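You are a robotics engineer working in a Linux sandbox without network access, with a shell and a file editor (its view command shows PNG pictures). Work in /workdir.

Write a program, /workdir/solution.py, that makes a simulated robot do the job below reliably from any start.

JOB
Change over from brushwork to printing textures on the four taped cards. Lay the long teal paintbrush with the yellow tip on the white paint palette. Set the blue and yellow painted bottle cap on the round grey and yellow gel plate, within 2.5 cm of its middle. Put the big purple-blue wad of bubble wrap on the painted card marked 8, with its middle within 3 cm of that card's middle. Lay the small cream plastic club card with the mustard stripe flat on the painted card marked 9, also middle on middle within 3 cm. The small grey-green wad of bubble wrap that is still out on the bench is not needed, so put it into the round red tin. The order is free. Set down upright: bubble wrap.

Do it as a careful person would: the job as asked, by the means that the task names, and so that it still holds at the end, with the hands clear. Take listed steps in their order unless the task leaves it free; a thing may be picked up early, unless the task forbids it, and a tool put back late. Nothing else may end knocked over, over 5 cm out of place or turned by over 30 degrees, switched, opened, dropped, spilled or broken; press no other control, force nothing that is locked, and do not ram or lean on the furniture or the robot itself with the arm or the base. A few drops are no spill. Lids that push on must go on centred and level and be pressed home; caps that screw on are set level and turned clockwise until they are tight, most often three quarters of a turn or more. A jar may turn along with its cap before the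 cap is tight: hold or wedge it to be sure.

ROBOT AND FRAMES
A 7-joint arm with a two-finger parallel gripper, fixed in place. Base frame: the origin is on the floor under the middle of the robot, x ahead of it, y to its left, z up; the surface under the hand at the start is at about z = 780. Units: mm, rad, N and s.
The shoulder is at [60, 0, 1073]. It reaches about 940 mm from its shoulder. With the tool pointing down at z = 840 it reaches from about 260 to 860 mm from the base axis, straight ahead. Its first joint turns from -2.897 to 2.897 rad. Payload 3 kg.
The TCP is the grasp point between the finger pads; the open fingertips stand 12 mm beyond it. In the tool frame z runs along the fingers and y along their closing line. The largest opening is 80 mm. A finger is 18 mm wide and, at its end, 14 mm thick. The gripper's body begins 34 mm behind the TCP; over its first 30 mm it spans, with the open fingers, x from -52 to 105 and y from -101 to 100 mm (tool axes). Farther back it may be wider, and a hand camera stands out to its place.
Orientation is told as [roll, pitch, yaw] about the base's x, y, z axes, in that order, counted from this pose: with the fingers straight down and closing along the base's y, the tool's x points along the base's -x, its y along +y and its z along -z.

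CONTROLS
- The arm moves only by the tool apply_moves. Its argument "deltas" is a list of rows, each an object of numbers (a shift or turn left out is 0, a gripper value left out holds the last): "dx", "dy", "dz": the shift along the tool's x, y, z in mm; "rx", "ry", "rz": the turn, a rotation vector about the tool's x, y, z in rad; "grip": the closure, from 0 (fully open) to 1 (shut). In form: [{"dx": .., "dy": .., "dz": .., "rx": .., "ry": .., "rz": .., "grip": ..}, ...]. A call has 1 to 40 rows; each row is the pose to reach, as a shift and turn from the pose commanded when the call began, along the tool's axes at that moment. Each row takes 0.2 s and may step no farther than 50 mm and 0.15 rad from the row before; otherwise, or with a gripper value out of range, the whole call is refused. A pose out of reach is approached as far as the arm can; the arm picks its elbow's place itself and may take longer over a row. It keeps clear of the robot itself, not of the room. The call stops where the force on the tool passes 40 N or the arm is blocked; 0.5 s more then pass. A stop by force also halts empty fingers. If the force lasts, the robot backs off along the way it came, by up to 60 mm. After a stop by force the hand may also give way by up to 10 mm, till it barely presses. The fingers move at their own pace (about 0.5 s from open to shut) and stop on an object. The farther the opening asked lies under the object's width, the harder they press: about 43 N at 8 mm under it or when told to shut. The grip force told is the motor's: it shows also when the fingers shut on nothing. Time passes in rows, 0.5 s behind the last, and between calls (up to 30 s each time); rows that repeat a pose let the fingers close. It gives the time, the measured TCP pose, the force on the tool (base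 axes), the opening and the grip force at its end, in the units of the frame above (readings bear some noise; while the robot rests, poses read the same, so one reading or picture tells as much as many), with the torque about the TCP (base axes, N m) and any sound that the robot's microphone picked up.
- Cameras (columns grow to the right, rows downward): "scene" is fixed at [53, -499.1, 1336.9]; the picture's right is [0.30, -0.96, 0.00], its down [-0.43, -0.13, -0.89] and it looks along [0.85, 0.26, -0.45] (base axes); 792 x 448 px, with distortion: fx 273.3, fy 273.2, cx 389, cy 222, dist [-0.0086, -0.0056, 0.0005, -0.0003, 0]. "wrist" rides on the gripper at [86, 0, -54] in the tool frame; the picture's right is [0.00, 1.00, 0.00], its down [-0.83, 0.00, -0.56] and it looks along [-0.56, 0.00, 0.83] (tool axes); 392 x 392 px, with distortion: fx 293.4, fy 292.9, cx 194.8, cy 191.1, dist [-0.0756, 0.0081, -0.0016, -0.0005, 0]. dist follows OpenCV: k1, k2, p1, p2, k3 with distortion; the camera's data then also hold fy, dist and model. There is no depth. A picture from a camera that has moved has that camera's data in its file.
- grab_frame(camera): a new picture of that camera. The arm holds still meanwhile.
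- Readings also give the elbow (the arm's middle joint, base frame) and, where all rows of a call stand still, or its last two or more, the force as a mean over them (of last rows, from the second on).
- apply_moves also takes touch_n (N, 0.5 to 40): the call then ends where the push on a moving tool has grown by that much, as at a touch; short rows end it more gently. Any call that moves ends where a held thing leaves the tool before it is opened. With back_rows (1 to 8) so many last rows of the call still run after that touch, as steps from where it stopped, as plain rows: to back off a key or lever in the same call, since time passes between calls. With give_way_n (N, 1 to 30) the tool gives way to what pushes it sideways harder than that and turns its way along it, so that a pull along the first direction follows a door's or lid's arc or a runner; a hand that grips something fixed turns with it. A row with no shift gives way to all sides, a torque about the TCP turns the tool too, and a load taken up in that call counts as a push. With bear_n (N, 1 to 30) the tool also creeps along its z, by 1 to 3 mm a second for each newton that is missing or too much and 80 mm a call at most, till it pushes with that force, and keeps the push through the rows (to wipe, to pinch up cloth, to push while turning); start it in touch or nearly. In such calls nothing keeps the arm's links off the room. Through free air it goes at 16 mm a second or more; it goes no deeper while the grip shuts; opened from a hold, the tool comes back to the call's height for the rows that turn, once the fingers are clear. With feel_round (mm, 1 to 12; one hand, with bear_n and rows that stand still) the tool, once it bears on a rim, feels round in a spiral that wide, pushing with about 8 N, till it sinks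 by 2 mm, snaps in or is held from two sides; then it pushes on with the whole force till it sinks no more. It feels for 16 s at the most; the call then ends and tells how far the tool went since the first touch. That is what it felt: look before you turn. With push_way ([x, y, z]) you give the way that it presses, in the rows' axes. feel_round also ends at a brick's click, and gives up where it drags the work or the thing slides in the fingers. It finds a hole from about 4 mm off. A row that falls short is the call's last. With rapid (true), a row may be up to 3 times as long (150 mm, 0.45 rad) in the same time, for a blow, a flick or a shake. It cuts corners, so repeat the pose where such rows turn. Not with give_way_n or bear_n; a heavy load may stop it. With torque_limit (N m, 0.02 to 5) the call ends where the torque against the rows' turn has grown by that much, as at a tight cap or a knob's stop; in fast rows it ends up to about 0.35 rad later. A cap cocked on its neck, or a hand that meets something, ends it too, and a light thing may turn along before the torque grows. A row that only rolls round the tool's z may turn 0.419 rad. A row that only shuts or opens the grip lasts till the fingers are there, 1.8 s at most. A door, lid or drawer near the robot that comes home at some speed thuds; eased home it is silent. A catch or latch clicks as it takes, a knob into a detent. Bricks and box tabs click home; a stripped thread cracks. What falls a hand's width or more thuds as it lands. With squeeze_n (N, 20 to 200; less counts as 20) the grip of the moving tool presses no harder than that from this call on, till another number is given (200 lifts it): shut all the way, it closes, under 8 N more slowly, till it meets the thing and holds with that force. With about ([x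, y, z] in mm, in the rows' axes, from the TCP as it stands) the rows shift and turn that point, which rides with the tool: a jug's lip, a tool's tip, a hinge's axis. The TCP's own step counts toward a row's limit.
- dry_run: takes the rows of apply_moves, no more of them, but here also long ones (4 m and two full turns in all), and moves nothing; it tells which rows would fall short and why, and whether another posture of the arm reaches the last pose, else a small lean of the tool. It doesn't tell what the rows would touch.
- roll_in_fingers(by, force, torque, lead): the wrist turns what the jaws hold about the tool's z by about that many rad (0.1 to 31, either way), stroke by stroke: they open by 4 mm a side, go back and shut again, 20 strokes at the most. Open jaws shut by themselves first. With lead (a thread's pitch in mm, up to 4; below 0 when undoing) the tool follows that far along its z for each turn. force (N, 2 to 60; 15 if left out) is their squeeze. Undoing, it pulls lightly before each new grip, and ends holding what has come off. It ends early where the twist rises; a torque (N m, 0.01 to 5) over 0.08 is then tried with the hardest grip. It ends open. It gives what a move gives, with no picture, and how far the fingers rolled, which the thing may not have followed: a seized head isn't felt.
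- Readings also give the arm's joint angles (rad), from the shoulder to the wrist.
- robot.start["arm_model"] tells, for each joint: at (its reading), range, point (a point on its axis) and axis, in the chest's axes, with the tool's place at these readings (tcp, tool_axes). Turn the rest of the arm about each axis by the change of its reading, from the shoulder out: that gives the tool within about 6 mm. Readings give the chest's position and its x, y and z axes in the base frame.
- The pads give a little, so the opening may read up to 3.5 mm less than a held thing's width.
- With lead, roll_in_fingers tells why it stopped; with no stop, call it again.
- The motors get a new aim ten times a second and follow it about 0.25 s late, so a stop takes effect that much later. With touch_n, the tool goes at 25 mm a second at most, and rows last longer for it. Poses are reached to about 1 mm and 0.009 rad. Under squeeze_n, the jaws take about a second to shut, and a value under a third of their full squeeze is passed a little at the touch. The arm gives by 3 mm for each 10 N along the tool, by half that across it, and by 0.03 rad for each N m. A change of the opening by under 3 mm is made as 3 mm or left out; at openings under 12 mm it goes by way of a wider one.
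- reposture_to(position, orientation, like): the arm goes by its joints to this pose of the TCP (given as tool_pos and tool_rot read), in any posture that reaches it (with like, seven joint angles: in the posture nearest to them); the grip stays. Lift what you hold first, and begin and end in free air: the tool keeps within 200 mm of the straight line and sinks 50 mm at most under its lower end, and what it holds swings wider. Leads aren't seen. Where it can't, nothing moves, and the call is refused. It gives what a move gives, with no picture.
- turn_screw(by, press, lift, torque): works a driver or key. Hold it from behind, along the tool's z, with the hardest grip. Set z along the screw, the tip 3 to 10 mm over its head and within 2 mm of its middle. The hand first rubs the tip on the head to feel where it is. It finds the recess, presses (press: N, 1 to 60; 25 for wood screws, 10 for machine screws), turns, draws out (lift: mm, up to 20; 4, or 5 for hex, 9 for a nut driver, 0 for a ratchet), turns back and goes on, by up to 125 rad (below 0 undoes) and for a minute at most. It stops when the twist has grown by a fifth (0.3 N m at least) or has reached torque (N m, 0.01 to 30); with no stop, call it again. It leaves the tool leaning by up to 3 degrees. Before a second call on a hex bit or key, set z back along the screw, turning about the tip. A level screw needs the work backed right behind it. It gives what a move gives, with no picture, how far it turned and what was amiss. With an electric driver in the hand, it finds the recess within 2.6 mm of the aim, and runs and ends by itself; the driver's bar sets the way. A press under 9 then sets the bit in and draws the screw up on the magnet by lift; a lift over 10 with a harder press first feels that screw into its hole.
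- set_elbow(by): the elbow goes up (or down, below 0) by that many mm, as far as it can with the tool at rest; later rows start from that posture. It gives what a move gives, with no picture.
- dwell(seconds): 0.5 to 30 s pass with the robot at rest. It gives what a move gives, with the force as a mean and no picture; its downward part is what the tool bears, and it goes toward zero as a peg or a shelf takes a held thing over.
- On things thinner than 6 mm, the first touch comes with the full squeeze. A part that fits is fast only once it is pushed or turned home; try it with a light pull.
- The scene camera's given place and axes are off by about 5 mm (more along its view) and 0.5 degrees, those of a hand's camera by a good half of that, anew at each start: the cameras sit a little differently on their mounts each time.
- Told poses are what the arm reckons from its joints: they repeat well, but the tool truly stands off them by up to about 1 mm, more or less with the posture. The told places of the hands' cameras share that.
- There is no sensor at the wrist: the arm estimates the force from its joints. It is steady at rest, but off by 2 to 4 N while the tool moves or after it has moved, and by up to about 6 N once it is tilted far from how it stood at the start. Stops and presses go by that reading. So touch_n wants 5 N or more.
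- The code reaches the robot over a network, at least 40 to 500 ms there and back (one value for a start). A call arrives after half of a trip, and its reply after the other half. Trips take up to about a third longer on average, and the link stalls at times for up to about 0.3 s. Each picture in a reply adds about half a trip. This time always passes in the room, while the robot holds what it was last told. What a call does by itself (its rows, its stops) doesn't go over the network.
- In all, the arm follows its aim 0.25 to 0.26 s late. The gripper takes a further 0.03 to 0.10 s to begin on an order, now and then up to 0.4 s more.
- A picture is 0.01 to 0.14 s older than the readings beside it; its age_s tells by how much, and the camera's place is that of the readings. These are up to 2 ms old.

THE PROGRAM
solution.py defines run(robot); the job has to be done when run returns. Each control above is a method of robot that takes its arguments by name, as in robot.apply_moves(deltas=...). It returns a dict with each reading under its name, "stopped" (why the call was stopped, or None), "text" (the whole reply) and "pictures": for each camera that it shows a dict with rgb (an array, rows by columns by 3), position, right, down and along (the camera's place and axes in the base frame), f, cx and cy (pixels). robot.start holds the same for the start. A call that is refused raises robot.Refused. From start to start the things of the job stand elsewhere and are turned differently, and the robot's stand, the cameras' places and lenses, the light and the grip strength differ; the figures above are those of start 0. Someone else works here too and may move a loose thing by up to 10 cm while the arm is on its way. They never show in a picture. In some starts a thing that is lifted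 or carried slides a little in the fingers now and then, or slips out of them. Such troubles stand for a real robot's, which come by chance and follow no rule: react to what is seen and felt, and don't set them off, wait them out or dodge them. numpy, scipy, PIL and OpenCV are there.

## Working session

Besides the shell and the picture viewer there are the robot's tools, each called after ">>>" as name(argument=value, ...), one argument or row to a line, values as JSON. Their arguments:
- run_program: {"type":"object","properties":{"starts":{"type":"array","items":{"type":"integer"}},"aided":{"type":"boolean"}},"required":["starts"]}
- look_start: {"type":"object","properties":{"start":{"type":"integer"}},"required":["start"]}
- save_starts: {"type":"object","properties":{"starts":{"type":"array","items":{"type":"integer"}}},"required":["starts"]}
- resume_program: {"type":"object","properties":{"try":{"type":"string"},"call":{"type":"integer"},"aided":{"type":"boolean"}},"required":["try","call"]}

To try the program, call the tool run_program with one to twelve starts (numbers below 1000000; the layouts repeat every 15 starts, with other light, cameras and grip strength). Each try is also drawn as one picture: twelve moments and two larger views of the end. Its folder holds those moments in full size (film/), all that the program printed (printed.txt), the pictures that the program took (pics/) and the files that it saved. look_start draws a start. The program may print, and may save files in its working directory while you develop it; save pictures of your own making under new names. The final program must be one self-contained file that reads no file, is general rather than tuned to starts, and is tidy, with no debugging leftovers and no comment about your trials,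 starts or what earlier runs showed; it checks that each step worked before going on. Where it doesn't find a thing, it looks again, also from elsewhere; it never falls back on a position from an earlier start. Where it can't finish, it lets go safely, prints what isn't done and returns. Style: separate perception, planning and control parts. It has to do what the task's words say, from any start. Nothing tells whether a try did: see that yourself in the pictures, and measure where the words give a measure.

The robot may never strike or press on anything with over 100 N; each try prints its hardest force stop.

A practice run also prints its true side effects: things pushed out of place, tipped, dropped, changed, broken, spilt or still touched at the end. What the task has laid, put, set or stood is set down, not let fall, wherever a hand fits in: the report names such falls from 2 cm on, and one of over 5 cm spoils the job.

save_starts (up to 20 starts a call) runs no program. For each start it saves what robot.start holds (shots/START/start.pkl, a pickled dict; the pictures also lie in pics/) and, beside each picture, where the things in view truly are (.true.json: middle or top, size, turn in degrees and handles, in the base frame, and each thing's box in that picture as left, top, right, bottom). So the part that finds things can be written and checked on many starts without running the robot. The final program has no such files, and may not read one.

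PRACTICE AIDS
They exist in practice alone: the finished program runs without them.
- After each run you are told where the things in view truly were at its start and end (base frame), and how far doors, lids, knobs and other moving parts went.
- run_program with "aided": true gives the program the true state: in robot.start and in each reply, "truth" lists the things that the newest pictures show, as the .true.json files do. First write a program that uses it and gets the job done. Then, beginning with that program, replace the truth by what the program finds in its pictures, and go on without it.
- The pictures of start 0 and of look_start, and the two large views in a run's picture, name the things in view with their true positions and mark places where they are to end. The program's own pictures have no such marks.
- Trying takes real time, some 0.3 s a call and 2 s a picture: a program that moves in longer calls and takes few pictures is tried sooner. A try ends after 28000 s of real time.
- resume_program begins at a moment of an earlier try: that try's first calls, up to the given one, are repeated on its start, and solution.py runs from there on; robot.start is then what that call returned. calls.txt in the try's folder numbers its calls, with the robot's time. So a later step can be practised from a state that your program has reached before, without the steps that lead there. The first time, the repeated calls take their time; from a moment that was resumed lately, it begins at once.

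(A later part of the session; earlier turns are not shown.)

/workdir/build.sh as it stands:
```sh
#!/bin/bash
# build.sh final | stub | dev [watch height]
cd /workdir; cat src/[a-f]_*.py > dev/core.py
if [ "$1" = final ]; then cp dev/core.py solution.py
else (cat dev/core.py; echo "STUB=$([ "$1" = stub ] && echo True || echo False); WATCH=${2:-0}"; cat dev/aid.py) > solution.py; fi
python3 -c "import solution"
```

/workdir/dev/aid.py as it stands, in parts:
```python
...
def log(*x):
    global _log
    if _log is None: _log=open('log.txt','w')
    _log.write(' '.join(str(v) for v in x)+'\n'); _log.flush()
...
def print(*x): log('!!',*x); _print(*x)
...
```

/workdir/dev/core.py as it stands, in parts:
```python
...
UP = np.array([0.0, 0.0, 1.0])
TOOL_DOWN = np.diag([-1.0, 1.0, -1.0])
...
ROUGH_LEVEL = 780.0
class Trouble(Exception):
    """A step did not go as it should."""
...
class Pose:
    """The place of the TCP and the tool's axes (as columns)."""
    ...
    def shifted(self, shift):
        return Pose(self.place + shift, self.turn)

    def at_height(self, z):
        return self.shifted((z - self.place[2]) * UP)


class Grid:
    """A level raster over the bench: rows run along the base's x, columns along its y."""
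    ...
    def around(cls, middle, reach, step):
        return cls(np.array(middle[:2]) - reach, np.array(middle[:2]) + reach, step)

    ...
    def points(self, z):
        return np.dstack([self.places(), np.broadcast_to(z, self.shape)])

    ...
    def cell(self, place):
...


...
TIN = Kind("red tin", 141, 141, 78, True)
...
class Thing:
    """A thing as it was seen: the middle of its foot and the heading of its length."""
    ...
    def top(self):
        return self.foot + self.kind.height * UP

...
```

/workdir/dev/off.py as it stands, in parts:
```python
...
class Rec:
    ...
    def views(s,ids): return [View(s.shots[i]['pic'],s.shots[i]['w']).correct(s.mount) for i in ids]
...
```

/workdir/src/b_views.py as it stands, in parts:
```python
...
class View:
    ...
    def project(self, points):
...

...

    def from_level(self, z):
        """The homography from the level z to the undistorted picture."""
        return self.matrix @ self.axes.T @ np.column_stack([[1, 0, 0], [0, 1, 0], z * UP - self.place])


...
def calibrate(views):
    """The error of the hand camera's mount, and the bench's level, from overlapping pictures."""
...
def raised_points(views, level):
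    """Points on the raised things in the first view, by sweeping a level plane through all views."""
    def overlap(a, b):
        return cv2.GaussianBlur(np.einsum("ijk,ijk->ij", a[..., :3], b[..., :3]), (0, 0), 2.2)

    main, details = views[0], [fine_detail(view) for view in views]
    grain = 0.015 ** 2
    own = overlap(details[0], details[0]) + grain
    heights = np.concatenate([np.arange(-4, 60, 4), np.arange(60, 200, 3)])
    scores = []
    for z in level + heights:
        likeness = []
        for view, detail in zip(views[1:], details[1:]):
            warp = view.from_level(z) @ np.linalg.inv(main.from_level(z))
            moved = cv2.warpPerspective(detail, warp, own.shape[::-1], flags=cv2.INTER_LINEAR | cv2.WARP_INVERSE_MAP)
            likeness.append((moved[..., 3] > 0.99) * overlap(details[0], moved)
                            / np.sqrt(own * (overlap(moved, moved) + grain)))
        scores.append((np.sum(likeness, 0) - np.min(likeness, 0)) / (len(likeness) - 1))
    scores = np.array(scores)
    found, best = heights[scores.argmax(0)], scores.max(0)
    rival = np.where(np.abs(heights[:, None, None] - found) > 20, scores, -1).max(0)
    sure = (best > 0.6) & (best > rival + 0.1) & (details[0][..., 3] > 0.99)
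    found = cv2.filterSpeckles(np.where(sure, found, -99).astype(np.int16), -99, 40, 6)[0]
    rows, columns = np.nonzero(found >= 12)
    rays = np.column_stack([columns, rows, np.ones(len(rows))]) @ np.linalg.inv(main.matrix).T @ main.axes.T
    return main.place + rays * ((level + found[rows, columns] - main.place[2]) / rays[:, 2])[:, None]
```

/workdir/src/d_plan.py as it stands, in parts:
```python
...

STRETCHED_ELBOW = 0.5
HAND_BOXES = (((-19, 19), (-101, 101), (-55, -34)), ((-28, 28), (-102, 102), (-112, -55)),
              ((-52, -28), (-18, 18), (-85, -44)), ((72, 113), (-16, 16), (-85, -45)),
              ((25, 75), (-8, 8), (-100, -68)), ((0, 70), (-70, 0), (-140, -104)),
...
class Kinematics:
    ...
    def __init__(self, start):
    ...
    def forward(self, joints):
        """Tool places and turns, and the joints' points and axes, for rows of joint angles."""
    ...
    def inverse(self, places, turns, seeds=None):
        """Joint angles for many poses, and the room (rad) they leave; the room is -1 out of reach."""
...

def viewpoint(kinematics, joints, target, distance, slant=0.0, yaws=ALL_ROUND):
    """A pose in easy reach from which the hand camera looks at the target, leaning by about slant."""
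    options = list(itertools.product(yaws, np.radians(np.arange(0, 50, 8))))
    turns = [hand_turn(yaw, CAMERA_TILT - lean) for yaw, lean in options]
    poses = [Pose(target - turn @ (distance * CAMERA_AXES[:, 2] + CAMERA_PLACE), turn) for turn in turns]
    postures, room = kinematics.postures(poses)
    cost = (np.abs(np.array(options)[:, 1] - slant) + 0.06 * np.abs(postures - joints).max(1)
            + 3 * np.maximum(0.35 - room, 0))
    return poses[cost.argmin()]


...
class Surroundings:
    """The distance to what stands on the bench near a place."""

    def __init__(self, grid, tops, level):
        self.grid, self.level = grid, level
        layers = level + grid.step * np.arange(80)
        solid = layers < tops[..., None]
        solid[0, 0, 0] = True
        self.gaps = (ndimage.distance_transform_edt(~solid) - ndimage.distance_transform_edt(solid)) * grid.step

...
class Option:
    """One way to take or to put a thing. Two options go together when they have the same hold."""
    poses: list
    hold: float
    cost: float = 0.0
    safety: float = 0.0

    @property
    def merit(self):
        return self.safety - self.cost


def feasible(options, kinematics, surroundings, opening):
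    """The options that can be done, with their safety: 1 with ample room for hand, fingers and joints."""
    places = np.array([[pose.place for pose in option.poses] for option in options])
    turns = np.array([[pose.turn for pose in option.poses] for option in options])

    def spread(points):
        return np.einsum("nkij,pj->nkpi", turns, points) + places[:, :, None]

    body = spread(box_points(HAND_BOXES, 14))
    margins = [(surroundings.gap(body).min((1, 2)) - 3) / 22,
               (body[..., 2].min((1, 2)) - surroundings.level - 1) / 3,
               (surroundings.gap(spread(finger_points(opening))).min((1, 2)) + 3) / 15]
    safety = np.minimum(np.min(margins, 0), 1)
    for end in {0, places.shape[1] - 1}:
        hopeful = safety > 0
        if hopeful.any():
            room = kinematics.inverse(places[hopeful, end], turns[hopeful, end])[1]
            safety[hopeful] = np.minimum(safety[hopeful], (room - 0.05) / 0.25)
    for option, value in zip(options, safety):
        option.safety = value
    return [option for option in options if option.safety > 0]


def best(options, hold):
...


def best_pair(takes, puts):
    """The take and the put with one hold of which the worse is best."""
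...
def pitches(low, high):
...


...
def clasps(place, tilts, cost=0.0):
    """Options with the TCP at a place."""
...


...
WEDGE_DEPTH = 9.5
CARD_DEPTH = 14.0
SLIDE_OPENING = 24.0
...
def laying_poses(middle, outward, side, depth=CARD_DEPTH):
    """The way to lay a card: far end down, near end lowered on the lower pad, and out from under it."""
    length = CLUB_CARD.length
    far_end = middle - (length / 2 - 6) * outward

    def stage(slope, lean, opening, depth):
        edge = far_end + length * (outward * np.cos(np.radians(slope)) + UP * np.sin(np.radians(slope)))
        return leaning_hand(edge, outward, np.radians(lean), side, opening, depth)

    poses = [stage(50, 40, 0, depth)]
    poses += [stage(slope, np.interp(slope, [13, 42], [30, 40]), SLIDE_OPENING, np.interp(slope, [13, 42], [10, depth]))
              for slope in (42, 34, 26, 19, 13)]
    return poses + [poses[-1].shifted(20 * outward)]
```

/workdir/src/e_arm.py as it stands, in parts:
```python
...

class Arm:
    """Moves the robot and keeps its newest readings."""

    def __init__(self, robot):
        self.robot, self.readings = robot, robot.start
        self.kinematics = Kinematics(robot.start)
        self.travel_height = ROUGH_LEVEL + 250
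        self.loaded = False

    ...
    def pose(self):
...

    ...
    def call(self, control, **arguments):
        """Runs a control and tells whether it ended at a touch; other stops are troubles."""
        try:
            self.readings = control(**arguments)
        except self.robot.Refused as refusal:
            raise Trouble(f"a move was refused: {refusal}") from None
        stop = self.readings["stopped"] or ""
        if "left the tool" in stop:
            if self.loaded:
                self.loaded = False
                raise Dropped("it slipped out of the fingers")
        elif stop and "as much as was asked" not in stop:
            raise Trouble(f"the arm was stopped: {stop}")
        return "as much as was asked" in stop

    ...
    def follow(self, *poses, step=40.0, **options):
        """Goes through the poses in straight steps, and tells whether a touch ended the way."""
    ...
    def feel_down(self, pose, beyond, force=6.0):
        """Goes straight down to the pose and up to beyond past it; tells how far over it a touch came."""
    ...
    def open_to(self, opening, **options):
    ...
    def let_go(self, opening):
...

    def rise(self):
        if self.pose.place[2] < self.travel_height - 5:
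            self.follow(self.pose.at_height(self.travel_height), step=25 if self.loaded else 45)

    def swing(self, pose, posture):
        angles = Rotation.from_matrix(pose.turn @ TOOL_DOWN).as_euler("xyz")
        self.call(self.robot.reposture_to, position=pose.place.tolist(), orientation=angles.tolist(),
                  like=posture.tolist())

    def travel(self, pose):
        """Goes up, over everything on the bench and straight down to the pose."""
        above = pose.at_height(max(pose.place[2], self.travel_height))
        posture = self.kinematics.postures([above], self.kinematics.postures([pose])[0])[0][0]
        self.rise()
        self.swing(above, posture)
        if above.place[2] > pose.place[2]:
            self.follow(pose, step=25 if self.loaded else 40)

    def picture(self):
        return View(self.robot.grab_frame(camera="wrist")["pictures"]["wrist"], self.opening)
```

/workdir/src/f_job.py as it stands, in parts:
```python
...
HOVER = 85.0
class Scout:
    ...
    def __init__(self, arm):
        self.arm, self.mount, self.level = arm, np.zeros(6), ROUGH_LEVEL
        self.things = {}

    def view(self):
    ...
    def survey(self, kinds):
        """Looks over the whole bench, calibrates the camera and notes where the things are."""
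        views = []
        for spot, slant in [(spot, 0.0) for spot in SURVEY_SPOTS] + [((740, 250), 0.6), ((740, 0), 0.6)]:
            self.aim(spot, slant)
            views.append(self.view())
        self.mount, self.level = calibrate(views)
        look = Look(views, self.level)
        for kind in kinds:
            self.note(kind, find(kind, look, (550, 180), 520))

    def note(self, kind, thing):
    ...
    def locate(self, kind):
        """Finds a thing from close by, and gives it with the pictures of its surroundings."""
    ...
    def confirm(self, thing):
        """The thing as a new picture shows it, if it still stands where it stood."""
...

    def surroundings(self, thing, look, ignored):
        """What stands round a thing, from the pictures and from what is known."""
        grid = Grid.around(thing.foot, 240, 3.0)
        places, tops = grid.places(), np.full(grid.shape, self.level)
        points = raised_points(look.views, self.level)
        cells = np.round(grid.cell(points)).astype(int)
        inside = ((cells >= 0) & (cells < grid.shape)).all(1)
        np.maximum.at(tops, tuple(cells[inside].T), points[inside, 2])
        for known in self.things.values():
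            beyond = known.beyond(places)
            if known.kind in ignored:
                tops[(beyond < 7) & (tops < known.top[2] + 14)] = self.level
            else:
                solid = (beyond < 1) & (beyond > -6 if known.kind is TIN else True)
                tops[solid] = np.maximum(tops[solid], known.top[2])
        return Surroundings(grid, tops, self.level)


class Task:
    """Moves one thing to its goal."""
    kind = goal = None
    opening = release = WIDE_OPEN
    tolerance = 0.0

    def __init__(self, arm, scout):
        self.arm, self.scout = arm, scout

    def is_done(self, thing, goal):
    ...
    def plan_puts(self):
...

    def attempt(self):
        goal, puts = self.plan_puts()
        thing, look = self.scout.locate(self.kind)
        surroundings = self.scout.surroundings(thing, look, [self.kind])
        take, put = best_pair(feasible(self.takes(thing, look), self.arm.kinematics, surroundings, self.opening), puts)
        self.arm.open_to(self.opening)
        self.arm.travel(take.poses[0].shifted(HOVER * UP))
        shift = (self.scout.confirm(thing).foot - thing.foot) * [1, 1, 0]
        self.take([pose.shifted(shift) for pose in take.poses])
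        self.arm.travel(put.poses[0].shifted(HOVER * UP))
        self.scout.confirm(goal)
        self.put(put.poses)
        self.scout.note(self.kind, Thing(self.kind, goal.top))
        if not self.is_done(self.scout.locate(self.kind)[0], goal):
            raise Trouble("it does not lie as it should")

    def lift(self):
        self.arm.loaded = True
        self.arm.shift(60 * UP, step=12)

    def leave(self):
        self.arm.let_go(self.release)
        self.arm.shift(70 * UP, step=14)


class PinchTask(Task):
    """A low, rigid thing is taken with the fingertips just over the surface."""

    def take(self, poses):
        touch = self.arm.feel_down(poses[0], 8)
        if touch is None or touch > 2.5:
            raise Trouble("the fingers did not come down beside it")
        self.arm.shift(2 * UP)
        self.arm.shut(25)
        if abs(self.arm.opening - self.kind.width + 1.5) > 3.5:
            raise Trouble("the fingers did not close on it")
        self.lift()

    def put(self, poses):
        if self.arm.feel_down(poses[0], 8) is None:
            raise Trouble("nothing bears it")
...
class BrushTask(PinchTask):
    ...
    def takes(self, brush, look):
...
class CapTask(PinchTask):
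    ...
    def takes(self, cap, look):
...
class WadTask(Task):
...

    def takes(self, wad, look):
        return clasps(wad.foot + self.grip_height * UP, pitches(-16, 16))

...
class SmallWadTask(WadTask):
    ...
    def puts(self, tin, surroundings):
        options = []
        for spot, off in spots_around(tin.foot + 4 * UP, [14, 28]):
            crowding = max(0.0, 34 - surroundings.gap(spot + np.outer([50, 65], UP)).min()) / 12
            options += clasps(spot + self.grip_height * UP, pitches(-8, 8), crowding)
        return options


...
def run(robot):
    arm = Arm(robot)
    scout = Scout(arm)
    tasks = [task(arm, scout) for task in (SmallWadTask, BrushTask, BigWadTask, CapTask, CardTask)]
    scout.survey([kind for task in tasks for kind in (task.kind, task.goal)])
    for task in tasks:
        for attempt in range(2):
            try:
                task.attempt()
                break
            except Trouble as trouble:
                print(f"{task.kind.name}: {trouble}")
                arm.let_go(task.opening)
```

```bash
cd /workdir; python3 - <<'E'
import re
def sub(f,a,b,n=1):
    s=open(f).read(); assert a in s,(f,a); open(f,'w').write(s.replace(a,b))
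sub('src/b_views.py','heights = np.concatenate([np.arange(-4, 60, 4), np.arange(60, 200, 3)])','heights = np.concatenate([-np.geomspace(800, 12, 22), np.arange(-4, 60, 4), np.arange(60, 200, 3)])')
sub('src/b_views.py','np.where(sure, found, -99).astype(np.int16), -99, 40, 6)','np.where(sure, found, -999).astype(np.int16), -999, 40, 6)')
sub('src/b_views.py','''    def from_level(self, z):''','''    def shows(self, points, border):
        """Which points lie clear of the fingers and by a border inside the picture."""
        inner = cv2.erode(self.clear, np.ones((2 * border + 1,) * 2, np.uint8), borderValue=0)
        return ndimage.map_coordinates(inner, self.project(points).T[::-1], order=0) > 0

    def from_level(self, z):''')
sub('src/d_plan.py','''    for end in {0, places.shape[1] - 1}:
        hopeful = safety > 0
        if hopeful.any():
            room = kinematics.inverse(places[hopeful, end], turns[hopeful, end])[1]
            safety[hopeful] = np.minimum(safety[hopeful], (room - 0.05) / 0.25)
''','''    overhead = places[:, -1] * [1, 1, 0] + (surroundings.level + LOWEST_TRAVEL) * UP
    for place, turn in ((places[:, 0], turns[:, 0]), (overhead, turns[:, -1])):
        hopeful = safety > 0
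        if hopeful.any():
            room = kinematics.inverse(place[hopeful], turn[hopeful])[1]
            safety[hopeful] = np.minimum(safety[hopeful], np.where(room > 0.04, 0.4 + 2.5 * room, 0))
''')
sub('src/d_plan.py','STRETCHED_ELBOW = 0.5\n','STRETCHED_ELBOW = 0.5\nLOWEST_TRAVEL, HIGHEST_TRAVEL = 170.0, 250.0\n')
sub('src/d_plan.py','''def viewpoint(''','''def overhead(kinematics, pose, level):
    """The pose and posture over a pose from which the arm can travel, as high as it reaches well."""
    poses = [pose.at_height(max(pose.place[2], level + z)) for z in np.linspace(HIGHEST_TRAVEL, LOWEST_TRAVEL, 5)]
    postures, room = kinematics.postures(poses)
    choice = np.minimum(room, 0.2).argmax()
    return poses[choice], postures[choice]


def viewpoint(''')
sub('src/d_plan.py','    overhead = places[:, -1]','    above = places[:, -1]')
sub('src/d_plan.py','(overhead, turns[:, -1])','(above, turns[:, -1])')
sub('src/d_plan.py','CARD_DEPTH = 14.0','CARD_DEPTH = 16.0')
sub('src/d_plan.py','(length / 2 - 6)','(length / 2 - 9)')
s=open('src/e_arm.py').read()
a=s.index('    def rise(self):'); b=s.index('    def picture(self):')
s=s[:a]+'''    def rise(self):
        above = overhead(self.kinematics, self.pose, self.level)[0]
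        if above.place[2] > self.pose.place[2] + 5:
            self.follow(above, step=25 if self.loaded else 45)

    def swing(self, pose, posture):
        """Goes by the joints to a pose in free air, in two halves if the robot finds no direct way."""
        try:
            self.reposture(pose, posture)
        except Refusal:
            halfway = (self.joints + posture) / 2
            places, turns = self.kinematics.forward(halfway[None])[:2]
            self.reposture(*overhead(self.kinematics, Pose(places[0], turns[0]), self.level))
            self.reposture(pose, posture)

    def reposture(self, pose, posture):
        angles = Rotation.from_matrix(pose.turn @ TOOL_DOWN).as_euler("xyz")
        self.call(self.robot.reposture_to, position=pose.place.tolist(), orientation=angles.tolist(),
                  like=posture.tolist())

    def travel(self, pose):
        """Goes up, over everything on the bench and straight down to the pose."""
        above, posture = overhead(self.kinematics, pose, self.level)
        self.rise()
        self.swing(above, posture)
        if above.place[2] > pose.place[2]:
            self.follow(pose, step=25 if self.loaded else 40)

'''+s[b:]
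s=s.replace("        self.travel_height = ROUGH_LEVEL + 250\n","        self.level = ROUGH_LEVEL\n")
s=s.replace('raise Trouble(f"a move was refused','raise Refusal(f"a move was refused')
s=s.replace('class Arm:','class Refusal(Trouble):\n    """The robot would not make a move."""\n\n\nclass Arm:')
open('src/e_arm.py','w').write(s)

s=open('src/f_job.py').read()
a=s.index('    def surroundings(self'); b=s.index('class Task:')
s=s[:a]+'''    def forget(self, thing):
        """Clears the obstacle points of a thing that is not in the way."""
        on_it = (thing.beyond(self.points) < 12) & (self.points[:, 2] < thing.top[2] + 14)
        self.points = self.points[~on_it]

    def surroundings(self, thing, look, ignored):
        """What stands round a thing, from the pictures and from what is known."""
        unseen = self.points[~look.views[0].shows(self.points, 45)]
        self.points = np.vstack([unseen, raised_points(look.views, self.level)])
        for kind in self.things.keys() - {TIN}:
            self.forget(self.things[kind])
        known = [other for other in self.things.values() if other.kind not in ignored]
        return Surroundings(Grid.around(thing.foot, 240, 3.0), self.level, self.points, known)


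'''+s[b:]
s=s.replace("        self.things = {}\n","        self.things, self.points = {}, np.zeros((0, 3))\n")
a=s.index('    def attempt(self):'); b=s.index('    def lift(self):')
s=s[:a]+'''    def attempt(self):
        goal, puts = self.plan_puts()
        thing, look = self.scout.locate(self.kind)
        surroundings = self.scout.surroundings(thing, look, [self.kind])
        take, put = best_pair(feasible(self.takes(thing, look), self.arm.kinematics, surroundings, self.opening), puts)
        try:
            self.fetch(thing, take)
            self.deliver(goal, put)
        except Dropped:
            self.scout.note(self.kind, Thing(self.kind, self.arm.pose.at_height(self.scout.level).place))
            raise
        finally:
            self.clear_hand(take)
        if not self.is_done(self.scout.locate(self.kind)[0], goal):
            raise Trouble("it does not lie as it should")

    def fetch(self, thing, take):
        self.arm.open_to(self.opening)
        self.arm.travel(take.poses[0].shifted(HOVER * UP))
        shift = (self.scout.confirm(thing).foot - thing.foot) * [1, 1, 0]
        self.take([pose.shifted(shift) for pose in take.poses])

    def deliver(self, goal, put, tries=3):
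        try:
            self.arm.travel(put.poses[0].shifted(HOVER * UP))
            self.scout.confirm(goal)
            self.put(put.poses)
            self.scout.note(self.kind, Thing(self.kind, goal.top))
        except Trouble:
            if not self.arm.loaded or tries == 1:
                raise
            goal, puts = self.plan_puts()
            self.deliver(goal, best(puts, put.hold), tries - 1)

    def clear_hand(self, take):
        """Sets down what is still held where it was taken, and lifts the open hand away."""
        if self.arm.loaded:
            self.arm.travel(take.poses[0].shifted(HOVER * UP))
            self.arm.feel_down(take.poses[0], 3)
        self.arm.let_go(max(self.arm.opening, self.release))
        self.arm.rise()

'''+s[b:]
a=s.index('    @property\n    def grip_height'); b=s.index('    def takes(self, wad')
s=s[:a].rstrip()+'\n    grip_height = 59.0\n\n'+s[b:]
s=s.replace("clasps(wad.foot + self.grip_height * UP, pitches(-16, 16))","clasps(wad.foot + self.grip_height * UP, pitches(-24, 24))")
s=s.replace("pitches(-8, 8), crowding","pitches(-24, 24), crowding")
s=s.replace('''                print(f"{task.kind.name}: {trouble}")
                arm.let_go(task.opening)
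''','''                print(f"{task.kind.name}: {trouble}")
''').replace("range(2):","range(3):")
s=s.replace("        self.mount, self.level = calibrate(views)\n","        self.mount, self.level = calibrate(views)\n        self.arm.level = self.level\n")
open('src/f_job.py','w').write(s)
sub('src/d_plan.py','''    def __init__(self, grid, tops, level):
        self.grid, self.level = grid, level
        layers = level + grid.step * np.arange(80)
        solid = layers < tops[..., None]
''','''    def __init__(self, grid, level, points, things):
        self.grid, self.level = grid, level
        tops = np.full(grid.shape, level)
        cells = np.round(grid.cell(points)).astype(int)
        inside = ((cells >= 0) & (cells < grid.shape)).all(1)
        np.maximum.at(tops, tuple(cells[inside].T), points[inside, 2])
        for thing in things:
            beyond = thing.beyond(grid.places())
            covered = np.abs(beyond + 2) < 3 if thing.kind is TIN else beyond < 1
            tops[covered] = np.maximum(tops[covered], thing.top[2])
        solid = level + grid.step * np.arange(80) < tops[..., None]
''')
E
./build.sh stub 0; cat > dev/sum.sh <<'E'
#!/bin/bash
# short summary of run logs
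for d in "$@"; do echo "#### $d"; grep -E "plan|!!|end|left the|force on the tool passed|blocked" $d/log.txt | grep -v "w [0-9.]* [0-9.]*  *stopped in row 2: the held" | cut -c1-150; done
E
chmod +x dev/sum.sh
```

```text
(no output)
```

>>> run_program(
  starts=[16,17,18,34,20,21,22,23],
  aided=true,
)

```text
start 16: the program ran to its end; ended at 384 s after 287 calls; force stops 0; side effects: none; picture: runs/011_start16/film.png
truly, at the start (base frame, mm): round paintbrush middle [632.0, 92.0, 787.0], turned 75.0 degrees; paint palette middle [625.0, 246.0, 788.0], turned -89.0 degrees; large painted bottle cap middle [242.0, 239.0, 784.0], turned 38.0 degrees; round gel plate middle [774.0, 265.0, 784.0], turned -90.0 degrees; blue bubble wrap wad middle [365.0, 288.0, 823.0], turned 137.0 degrees; number 8 card top [775.0, 93.0, 782.0], turned -90.0 degrees; green bubble wrap wad middle [324.0, 482.0, 817.0], turned -35.0 degrees; red scrap tin middle [387.0, -238.0, 819.0], turned -121.0 degrees; plastic club card middle [330.0, 137.0, 797.0], turned -90.0 degrees; number 9 card top [678.0, -62.0, 782.0], turned -90.0 degrees; black marker middle [503.0, 302.0, 788.0], turned -137.0 degrees
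truly, at the end (base frame, mm): round paintbrush middle [624.0, 246.0, 798.0], turned 1.0 degrees; paint palette middle [625.0, 246.0, 788.0], turned -89.0 degrees; large painted bottle cap middle [785.0, 256.0, 791.0], turned 107.0 degrees; round gel plate middle [774.0, 265.0, 784.0], turned -90.0 degrees; blue bubble wrap wad middle [775.0, 92.0, 825.0], turned 142.0 degrees; number 8 card top [775.0, 93.0, 782.0], turned -90.0 degrees; green bubble wrap wad middle [379.0, -223.0, 821.0], turned -135.0 degrees; red scrap tin middle [387.0, -238.0, 819.0], turned -121.0 degrees; plastic club card middle [330.0, 137.0, 797.0], turned -90.0 degrees; number 9 card top [678.0, -62.0, 782.0], turned -90.0 degrees; pliers handle middle [437.0, 82.0, 784.0], turned to 4.4 degrees (shut 0.0, open 40.0); teal pliers middle [421.0, 67.0, 784.0], turned -105.0 degrees; black marker middle [503.0, 302.0, 788.0], turned -137.0 degrees; ochre paint tube cap middle [563.0, 360.0, 799.0], turned 118.0 degrees; bottom tape strip middle [638.0, 13.0, 783.0], turned -90.0 degrees; white paper scrap middle [554.0, 404.0, 780.0], its own corners [[520.0, 408.0, 780.0], [528.0, 344.0, 780.0], [583.0, 420.0, 780.0], [583.0, 447.0, 780.0]], 100% lying open
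truly, parts that move: pliers handle turns from 0 (shut) to 40 (open) degrees: 4.4 at the start, 4.4 to 4.4 on the way, 4.4 at the end; water mister pump slides from 0 (shut) to 6 (open) mm: -0 at the start, -0 to -0 on the way, -0 at the end; punch button slides from 0 (shut) to 4 (open) mm: -0 at the start, -0 to -0 on the way, -0 at the end; front art card turns from 0 (shut) to -138 (open) degrees: 0 at the start, 0 to 0 on the way, 0 at the end; brayer roller turns from 0 (shut) to 360 (open) degrees: -0.1 at the start, -0.1 to -0.1 on the way, -0.1 at the end; date stamp handle slides from 0 (shut) to 12 (open) mm: -0 at the start, -0 to -0 on the way, -0 at the end
club card: there is no room for the hand
club card: there is no room for the hand
club card: there is no room for the hand

start 17: the program ran to its end; ended at 537 s after 388 calls; force stops 0; side effects: none; picture: runs/011_start17/film.png
truly, at the start (base frame, mm): round paintbrush middle [632.0, 242.0, 787.0], turned 75.0 degrees; paint palette middle [625.0, 397.0, 788.0], turned -89.0 degrees; large painted bottle cap middle [258.0, 220.0, 784.0], turned -160.0 degrees; round gel plate middle [774.0, 415.0, 784.0], turned -90.0 degrees; blue bubble wrap wad middle [382.0, 167.0, 823.0], turned -3.0 degrees; number 8 card top [775.0, 243.0, 782.0], turned -90.0 degrees; green bubble wrap wad middle [208.0, 596.0, 817.0], turned -168.0 degrees; red scrap tin middle [341.0, -103.0, 819.0], turned 178.0 degrees; plastic club card middle [330.0, 287.0, 797.0], turned -90.0 degrees; number 9 card top [678.0, 88.0, 782.0], turned -90.0 degrees; purple stencil middle [288.0, -115.0, 845.0], turned -166.0 degrees; teal pliers middle [421.0, 220.0, 784.0], turned -104.0 degrees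; grey bubble wrap wad middle [344.0, -145.0, 821.0], turned -177.0 degrees; pliers handle middle [436.0, 237.0, 784.0], turned to 6.9 degrees (shut 0.0, open 40.0); bottom tape strip middle [638.0, 163.0, 783.0], turned -90.0 degrees; water mister pump middle [786.0, -59.0, 915.0], slid to -0.0 (shut 0.0, open 6.0)
truly, at the end (base frame, mm): round paintbrush middle [623.0, 398.0, 798.0], turned 1.0 degrees; paint palette middle [625.0, 397.0, 788.0], turned -89.0 degrees; large painted bottle cap middle [762.0, 418.0, 791.0], turned 101.0 degrees; round gel plate middle [774.0, 415.0, 784.0], turned -90.0 degrees; blue bubble wrap wad middle [773.0, 243.0, 825.0], turned -142.0 degrees; number 8 card top [775.0, 243.0, 782.0], turned -90.0 degrees; green bubble wrap wad middle [349.0, -96.0, 821.0], turned 96.0 degrees; red scrap tin middle [341.0, -103.0, 819.0], turned 178.0 degrees; plastic club card middle [333.0, 311.0, 797.0], turned -94.0 degrees; number 9 card top [678.0, 88.0, 782.0], turned -90.0 degrees; pliers handle middle [436.0, 237.0, 784.0], turned to 6.9 degrees (shut 0.0, open 40.0); teal pliers middle [421.0, 220.0, 784.0], turned -104.0 degrees; black marker middle [503.0, 452.0, 788.0], turned -137.0 degrees; bottom tape strip middle [638.0, 163.0, 783.0], turned -90.0 degrees; ochre paint tube cap middle [563.0, 510.0, 799.0], turned 118.0 degrees; white paper scrap middle [554.0, 554.0, 780.0], its own corners [[520.0, 559.0, 780.0], [528.0, 494.0, 780.0], [583.0, 570.0, 780.0], [583.0, 597.0, 780.0]], 100% lying open
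truly, parts that move: pliers handle turns from 0 (shut) to 40 (open) degrees: 6.9 at the start, 6.9 to 6.9 on the way, 6.9 at the end; water mister pump slides from 0 (shut) to 6 (open) mm: -0 at the start, -0 to -0 on the way, -0 at the end; punch button slides from 0 (shut) to 4 (open) mm: -0 at the start, -0 to -0 on the way, -0 at the end; front art card turns from 0 (shut) to -138 (open) degrees: 0 at the start, 0 to 0 on the way, 0 at the end; date stamp handle slides from 0 (shut) to 12 (open) mm: -0 at the start, -0 to -0 on the way, -0 at the end; brayer roller turns from 0 (shut) to 360 (open) degrees: -0.1 at the start, -0.1 to -0.1 on the way, -0.1 at the end
bottle cap: the fingers did not close on it
club card: the card did not meet the bench
club card: there is no room for the hand
club card: there is no room for the hand

start 18: the program ran to its end; ended at 427 s after 319 calls; force stops 0; side effects: none; picture: runs/011_start18/film.png
truly, at the start (base frame, mm): round paintbrush middle [732.0, 142.0, 787.0], turned 75.0 degrees; paint palette middle [725.0, 296.0, 788.0], turned -89.0 degrees; large painted bottle cap middle [429.0, 357.0, 784.0], turned 125.0 degrees; round gel plate middle [874.0, 315.0, 784.0], turned -90.0 degrees; blue bubble wrap wad middle [329.0, 130.0, 823.0], turned 117.0 degrees; number 8 card top [875.0, 143.0, 782.0], turned -90.0 degrees; green bubble wrap wad middle [505.0, 506.0, 817.0], turned 141.0 degrees; red scrap tin middle [386.0, -90.0, 819.0], turned 82.0 degrees; plastic club card middle [430.0, 187.0, 797.0], turned -90.0 degrees; number 9 card top [778.0, -12.0, 782.0], turned -90.0 degrees
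truly, at the end (base frame, mm): round paintbrush middle [724.0, 296.0, 798.0], turned 1.0 degrees; paint palette middle [725.0, 296.0, 788.0], turned -89.0 degrees; large painted bottle cap middle [869.0, 305.0, 791.0], turned 175.0 degrees; round gel plate middle [874.0, 315.0, 784.0], turned -90.0 degrees; blue bubble wrap wad middle [878.0, 144.0, 825.0], turned -83.0 degrees; number 8 card top [875.0, 143.0, 782.0], turned -90.0 degrees; green bubble wrap wad middle [401.0, -108.0, 821.0], turned -152.0 degrees; red scrap tin middle [386.0, -90.0, 819.0], turned 82.0 degrees; plastic club card middle [778.0, -13.0, 783.0], turned 90.0 degrees; number 9 card top [778.0, -12.0, 782.0], turned -90.0 degrees; water mister pump middle [886.0, -159.0, 915.0], slid to -0.0 (shut 0.0, open 6.0); water mister middle [886.0, -159.0, 842.0], turned 110.0 degrees; centre tape strip middle [826.0, 62.0, 782.0], turned -90.0 degrees; painted card sheet middle [821.0, 56.0, 782.0], turned -90.0 degrees; middle tape strip middle [849.0, 66.0, 782.0], turned -90.0 degrees; right tape strip middle [840.0, -84.0, 782.0], turned -90.0 degrees
truly, parts that move: pliers handle turns from 0 (shut) to 40 (open) degrees: 4.4 at the start, 4.4 to 4.4 on the way, 4.4 at the end; punch button slides from 0 (shut) to 4 (open) mm: -0 at the start, -0 to -0 on the way, -0 at the end; water mister pump slides from 0 (shut) to 6 (open) mm: -0 at the start, -0 to -0 on the way, -0 at the end; date stamp handle slides from 0 (shut) to 12 (open) mm: -0 at the start, -0 to -0 on the way, -0 at the end
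purple-blue wad: it slipped out of the fingers

start 34: the program ran to its end; ended at 369 s after 286 calls; force stops 0; side effects: none; picture: runs/011_start34/film.png
truly, at the start (base frame, mm): round paintbrush middle [682.0, 192.0, 787.0], turned 75.0 degrees; paint palette middle [675.0, 346.0, 788.0], turned -89.0 degrees; large painted bottle cap middle [315.0, 234.0, 784.0], turned -174.0 degrees; round gel plate middle [824.0, 365.0, 784.0], turned -90.0 degrees; blue bubble wrap wad middle [531.0, 230.0, 823.0], turned 175.0 degrees; number 8 card top [825.0, 193.0, 782.0], turned -90.0 degrees; green bubble wrap wad middle [337.0, 448.0, 817.0], turned 84.0 degrees; red scrap tin middle [327.0, 67.0, 819.0], turned -144.0 degrees; plastic club card middle [380.0, 237.0, 797.0], turned -90.0 degrees; number 9 card top [728.0, 38.0, 782.0], turned -90.0 degrees; pliers handle middle [487.0, 182.0, 784.0], turned to 4.4 degrees (shut 0.0, open 40.0); black marker middle [553.0, 402.0, 788.0], turned -137.0 degrees; teal pliers middle [471.0, 167.0, 784.0], turned -105.0 degrees; purple stencil middle [292.0, 25.0, 845.0], turned -128.0 degrees; grey bubble wrap wad middle [355.0, 35.0, 821.0], turned -139.0 degrees; ochre paint tube cap middle [613.0, 460.0, 799.0], turned 118.0 degrees
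truly, at the end (base frame, mm): round paintbrush middle [674.0, 346.0, 798.0], turned 12.0 degrees; paint palette middle [675.0, 346.0, 788.0], turned -89.0 degrees; large painted bottle cap middle [826.0, 354.0, 791.0], turned 33.0 degrees; round gel plate middle [823.0, 365.0, 784.0], turned -90.0 degrees; blue bubble wrap wad middle [822.0, 192.0, 825.0], turned 170.0 degrees; number 8 card top [825.0, 193.0, 782.0], turned -90.0 degrees; green bubble wrap wad middle [328.0, 81.0, 821.0], turned 155.0 degrees; red scrap tin middle [327.0, 67.0, 819.0], turned -144.0 degrees; plastic club card middle [728.0, 37.0, 783.0], turned 90.0 degrees; number 9 card top [728.0, 38.0, 782.0], turned -90.0 degrees; water mister pump middle [836.0, -109.0, 915.0], slid to -0.0 (shut 0.0, open 6.0); water mister middle [836.0, -109.0, 842.0], turned 110.0 degrees; centre tape strip middle [776.0, 112.0, 782.0], turned -90.0 degrees; right tape strip middle [790.0, -34.0, 782.0], turned -90.0 degrees; painted card sheet middle [771.0, 106.0, 782.0], turned -90.0 degrees; middle tape strip middle [799.0, 116.0, 782.0], turned -90.0 degrees
truly, parts that move: pliers handle turns from 0 (shut) to 40 (open) degrees: 4.4 at the start, 4.4 to 4.4 on the way, 4.4 at the end; punch button slides from 0 (shut) to 4 (open) mm: -0 at the start, -0 to -0 on the way, -0 at the end; water mister pump slides from 0 (shut) to 6 (open) mm: -0 at the start, -0 to -0 on the way, -0 at the end; date stamp handle slides from 0 (shut) to 12 (open) mm: -0 at the start, -0 to -0 on the way, -0 at the end

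start 20: the program ran to its end; ended at 437 s after 284 calls; force stops 0; side effects: none; picture: runs/011_start20/film.png
truly, at the start (base frame, mm): round paintbrush middle [682.0, 92.0, 787.0], turned 75.0 degrees; paint palette middle [675.0, 246.0, 788.0], turned -89.0 degrees; large painted bottle cap middle [388.0, 75.0, 784.0], turned -82.0 degrees; round gel plate middle [824.0, 265.0, 784.0], turned -90.0 degrees; blue bubble wrap wad middle [428.0, 163.0, 823.0], turned -88.0 degrees; number 8 card top [825.0, 93.0, 782.0], turned -90.0 degrees; green bubble wrap wad middle [338.0, 375.0, 817.0], turned -140.0 degrees; red scrap tin middle [485.0, -193.0, 819.0], turned -166.0 degrees; plastic club card middle [367.0, 139.0, 797.0], turned -83.0 degrees; number 9 card top [728.0, -62.0, 782.0], turned -90.0 degrees; teal pliers middle [476.0, 71.0, 784.0], turned -109.0 degrees; pliers handle middle [493.0, 86.0, 784.0], turned to 4.3 degrees (shut 0.0, open 40.0); washi tape roll middle [380.0, 150.0, 788.0], turned -90.0 degrees; bottom tape strip middle [688.0, 13.0, 783.0], turned -90.0 degrees; purple stencil middle [437.0, -219.0, 845.0], turned -149.0 degrees; black marker middle [553.0, 302.0, 788.0], turned -137.0 degrees
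truly, at the end (base frame, mm): round paintbrush middle [675.0, 246.0, 798.0], turned 1.0 degrees; paint palette middle [675.0, 246.0, 788.0], turned -89.0 degrees; large painted bottle cap middle [824.0, 266.0, 791.0], turned -42.0 degrees; round gel plate middle [824.0, 265.0, 784.0], turned -90.0 degrees; blue bubble wrap wad middle [826.0, 95.0, 825.0], turned -87.0 degrees; number 8 card top [825.0, 93.0, 782.0], turned -90.0 degrees; green bubble wrap wad middle [484.0, -182.0, 821.0], turned 124.0 degrees; red scrap tin middle [485.0, -193.0, 819.0], turned -166.0 degrees; plastic club card middle [728.0, -58.0, 783.0], turned 89.0 degrees; number 9 card top [728.0, -62.0, 782.0], turned -90.0 degrees; water mister pump middle [836.0, -209.0, 915.0], slid to -0.0 (shut 0.0, open 6.0); water mister middle [836.0, -209.0, 842.0], turned 110.0 degrees; centre tape strip middle [776.0, 12.0, 782.0], turned -90.0 degrees; right tape strip middle [790.0, -134.0, 782.0], turned -90.0 degrees; painted card sheet middle [771.0, 6.0, 782.0], turned -90.0 degrees; middle tape strip middle [799.0, 16.0, 782.0], turned -90.0 degrees
truly, parts that move: pliers handle turns from 0 (shut) to 40 (open) degrees: 4.3 at the start, 4.3 to 4.3 on the way, 4.3 at the end; punch button slides from 0 (shut) to 4 (open) mm: -0 at the start, -0 to -0 on the way, -0 at the end; water mister pump slides from 0 (shut) to 6 (open) mm: -0 at the start, -0 to -0 on the way, -0 at the end; date stamp handle slides from 0 (shut) to 12 (open) mm: -0 at the start, -0 to -0 on the way, -0 at the end; brayer roller turns from 0 (shut) to 360 (open) degrees: -0.1 at the start, -0.1 to -0.1 on the way, -0.1 at the end

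start 21: the program ran to its end; ended at 510 s after 323 calls; force stops 0; side effects: none; picture: runs/011_start21/film.png
truly, at the start (base frame, mm): round paintbrush middle [632.0, 242.0, 787.0], turned 75.0 degrees; paint palette middle [625.0, 397.0, 788.0], turned -89.0 degrees; large painted bottle cap middle [309.0, 536.0, 784.0], turned 149.0 degrees; round gel plate middle [774.0, 415.0, 784.0], turned -90.0 degrees; blue bubble wrap wad middle [440.0, 286.0, 823.0], turned 46.0 degrees; number 8 card top [775.0, 243.0, 782.0], turned -90.0 degrees; green bubble wrap wad middle [346.0, 424.0, 817.0], turned 128.0 degrees; red scrap tin middle [403.0, -83.0, 819.0], turned -54.0 degrees; plastic club card middle [330.0, 287.0, 797.0], turned -90.0 degrees; number 9 card top [678.0, 88.0, 782.0], turned -90.0 degrees; pliers handle middle [437.0, 232.0, 784.0], turned to 4.4 degrees (shut 0.0, open 40.0); teal pliers middle [421.0, 217.0, 784.0], turned -105.0 degrees; black marker middle [503.0, 452.0, 788.0], turned -137.0 degrees; ochre paint tube cap middle [563.0, 510.0, 799.0], turned 118.0 degrees; white paper scrap middle [554.0, 554.0, 780.0], its own corners [[520.0, 559.0, 780.0], [528.0, 494.0, 780.0], [583.0, 570.0, 780.0], [583.0, 597.0, 780.0]], 100% lying open; ochre paint tube middle [607.0, 534.0, 791.0], turned 118.0 degrees
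truly, at the end (base frame, mm): round paintbrush middle [626.0, 397.0, 798.0], turned 1.0 degrees; paint palette middle [625.0, 397.0, 788.0], turned -89.0 degrees; large painted bottle cap middle [774.0, 414.0, 791.0], turned 23.0 degrees; round gel plate middle [773.0, 415.0, 784.0], turned -90.0 degrees; blue bubble wrap wad middle [775.0, 251.0, 825.0], turned 46.0 degrees; number 8 card top [775.0, 243.0, 782.0], turned -90.0 degrees; green bubble wrap wad middle [379.0, -86.0, 821.0], turned 80.0 degrees; red scrap tin middle [403.0, -83.0, 819.0], turned -54.0 degrees; plastic club card middle [677.0, 85.0, 783.0], turned -90.0 degrees; number 9 card top [678.0, 88.0, 782.0], turned -90.0 degrees; water mister pump middle [786.0, -59.0, 915.0], slid to -0.0 (shut 0.0, open 6.0); water mister middle [786.0, -59.0, 842.0], turned 110.0 degrees; right tape strip middle [740.0, 16.0, 782.0], turned -90.0 degrees; centre tape strip middle [726.0, 162.0, 782.0], turned -90.0 degrees; middle tape strip middle [749.0, 166.0, 782.0], turned -90.0 degrees; painted card sheet middle [721.0, 156.0, 782.0], turned -90.0 degrees
truly, parts that move: pliers handle turns from 0 (shut) to 40 (open) degrees: 4.4 at the start, 4.4 to 4.4 on the way, 4.4 at the end; punch button slides from 0 (shut) to 4 (open) mm: -0 at the start, -0 to -0 on the way, -0 at the end; water mister pump slides from 0 (shut) to 6 (open) mm: -0 at the start, -0 to -0 on the way, -0 at the end; front art card turns from 0 (shut) to -138 (open) degrees: 0 at the start, 0 to 0 on the way, 0 at the end; date stamp handle slides from 0 (shut) to 12 (open) mm: -0 at the start, -0 to -0 on the way, -0 at the end; brayer roller turns from 0 (shut) to 360 (open) degrees: -0.1 at the start, -0.1 to -0.1 on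 the way, -0.1 at the end
bottle cap: the fingers did not close on it

start 22: the program ran to its end; ended at 386 s after 286 calls; force stops 0; side effects: none; picture: runs/011_start22/film.png
truly, at the start (base frame, mm): round paintbrush middle [632.0, 242.0, 787.0], turned 75.0 degrees; paint palette middle [625.0, 396.0, 788.0], turned -89.0 degrees; large painted bottle cap middle [364.0, 501.0, 784.0], turned -18.0 degrees; round gel plate middle [774.0, 415.0, 784.0], turned -90.0 degrees; blue bubble wrap wad middle [458.0, 301.0, 823.0], turned -36.0 degrees; number 8 card top [775.0, 243.0, 782.0], turned -90.0 degrees; green bubble wrap wad middle [227.0, 312.0, 817.0], turned -39.0 degrees; red scrap tin middle [298.0, 137.0, 819.0], turned 94.0 degrees; plastic club card middle [330.0, 287.0, 797.0], turned -90.0 degrees; number 9 card top [678.0, 88.0, 782.0], turned -90.0 degrees; purple stencil middle [280.0, 188.0, 845.0], turned 111.0 degrees; grey bubble wrap wad middle [257.0, 129.0, 821.0], turned 100.0 degrees; teal pliers middle [421.0, 217.0, 784.0], turned -105.0 degrees; pliers handle middle [437.0, 232.0, 784.0], turned to 4.4 degrees (shut 0.0, open 40.0); bottom tape strip middle [638.0, 163.0, 783.0], turned -90.0 degrees
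truly, at the end (base frame, mm): round paintbrush middle [623.0, 396.0, 798.0], turned 1.0 degrees; paint palette middle [625.0, 396.0, 788.0], turned -89.0 degrees; large painted bottle cap middle [772.0, 414.0, 791.0], turned -138.0 degrees; round gel plate middle [774.0, 415.0, 784.0], turned -90.0 degrees; blue bubble wrap wad middle [769.0, 246.0, 825.0], turned -20.0 degrees; number 8 card top [775.0, 243.0, 782.0], turned -90.0 degrees; green bubble wrap wad middle [308.0, 146.0, 821.0], turned -150.0 degrees; red scrap tin middle [298.0, 137.0, 819.0], turned 94.0 degrees; plastic club card middle [676.0, 87.0, 783.0], turned 90.0 degrees; number 9 card top [678.0, 88.0, 782.0], turned -90.0 degrees; water mister pump middle [786.0, -59.0, 915.0], slid to -0.0 (shut 0.0, open 6.0); water mister middle [786.0, -59.0, 842.0], turned 110.0 degrees; right tape strip middle [740.0, 16.0, 782.0], turned -90.0 degrees; centre tape strip middle [726.0, 162.0, 782.0], turned -90.0 degrees; middle tape strip middle [749.0, 166.0, 782.0], turned -90.0 degrees; painted card sheet middle [721.0, 156.0, 782.0], turned -90.0 degrees
truly, parts that move: pliers handle turns from 0 (shut) to 40 (open) degrees: 4.4 at the start, 4.4 to 4.4 on the way, 4.4 at the end; punch button slides from 0 (shut) to 4 (open) mm: -0 at the start, -0 to -0 on the way, -0 at the end; water mister pump slides from 0 (shut) to 6 (open) mm: -0 at the start, -0 to -0 on the way, -0 at the end; front art card turns from 0 (shut) to -138 (open) degrees: 0 at the start, 0 to 0 on the way, 0 at the end; date stamp handle slides from 0 (shut) to 12 (open) mm: -0 at the start, -0 to -0 on the way, -0 at the end; brayer roller turns from 0 (shut) to 360 (open) degrees: -0.1 at the start, -0.1 to -0.1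 on the way, -0.1 at the end

start 23: the program ran to its end; ended at 417 s after 286 calls; force stops 0; side effects: none; picture: runs/011_start23/film.png
truly, at the start (base frame, mm): round paintbrush middle [682.0, 192.0, 787.0], turned 75.0 degrees; paint palette middle [675.0, 347.0, 788.0], turned -89.0 degrees; large painted bottle cap middle [361.0, 383.0, 784.0], turned -153.0 degrees; round gel plate middle [824.0, 365.0, 784.0], turned -90.0 degrees; blue bubble wrap wad middle [524.0, 297.0, 823.0], turned -168.0 degrees; number 8 card top [825.0, 193.0, 782.0], turned -90.0 degrees; green bubble wrap wad middle [304.0, 283.0, 817.0], turned -18.0 degrees; red scrap tin middle [422.0, -3.0, 819.0], turned 59.0 degrees; plastic club card middle [380.0, 237.0, 797.0], turned -90.0 degrees; number 9 card top [728.0, 38.0, 782.0], turned -90.0 degrees
truly, at the end (base frame, mm): round paintbrush middle [676.0, 347.0, 798.0], turned -179.0 degrees; paint palette middle [675.0, 347.0, 788.0], turned -89.0 degrees; large painted bottle cap middle [813.0, 369.0, 791.0], turned 88.0 degrees; round gel plate middle [824.0, 366.0, 784.0], turned -90.0 degrees; blue bubble wrap wad middle [814.0, 195.0, 825.0], turned 165.0 degrees; number 8 card top [825.0, 193.0, 782.0], turned -90.0 degrees; green bubble wrap wad middle [440.0, 0.0, 821.0], turned -64.0 degrees; red scrap tin middle [422.0, -3.0, 819.0], turned 59.0 degrees; plastic club card middle [729.0, 32.0, 783.0], turned 90.0 degrees; number 9 card top [728.0, 38.0, 782.0], turned -90.0 degrees; water mister pump middle [836.0, -109.0, 915.0], slid to -0.0 (shut 0.0, open 6.0); water mister middle [836.0, -109.0, 842.0], turned 110.0 degrees; centre tape strip middle [776.0, 112.0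, 782.0], turned -90.0 degrees; right tape strip middle [790.0, -34.0, 782.0], turned -90.0 degrees; painted card sheet middle [771.0, 106.0, 782.0], turned -90.0 degrees; middle tape strip middle [799.0, 116.0, 782.0], turned -90.0 degrees
truly, parts that move: pliers handle turns from 0 (shut) to 40 (open) degrees: 4.4 at the start, 4.4 to 4.4 on the way, 4.4 at the end; punch button slides from 0 (shut) to 4 (open) mm: -0 at the start, -0 to -0 on the way, -0 at the end; water mister pump slides from 0 (shut) to 6 (open) mm: -0 at the start, -0 to -0 on the way, -0 at the end; date stamp handle slides from 0 (shut) to 12 (open) mm: -0 at the start, -0 to -0 on the way, -0 at the end
```

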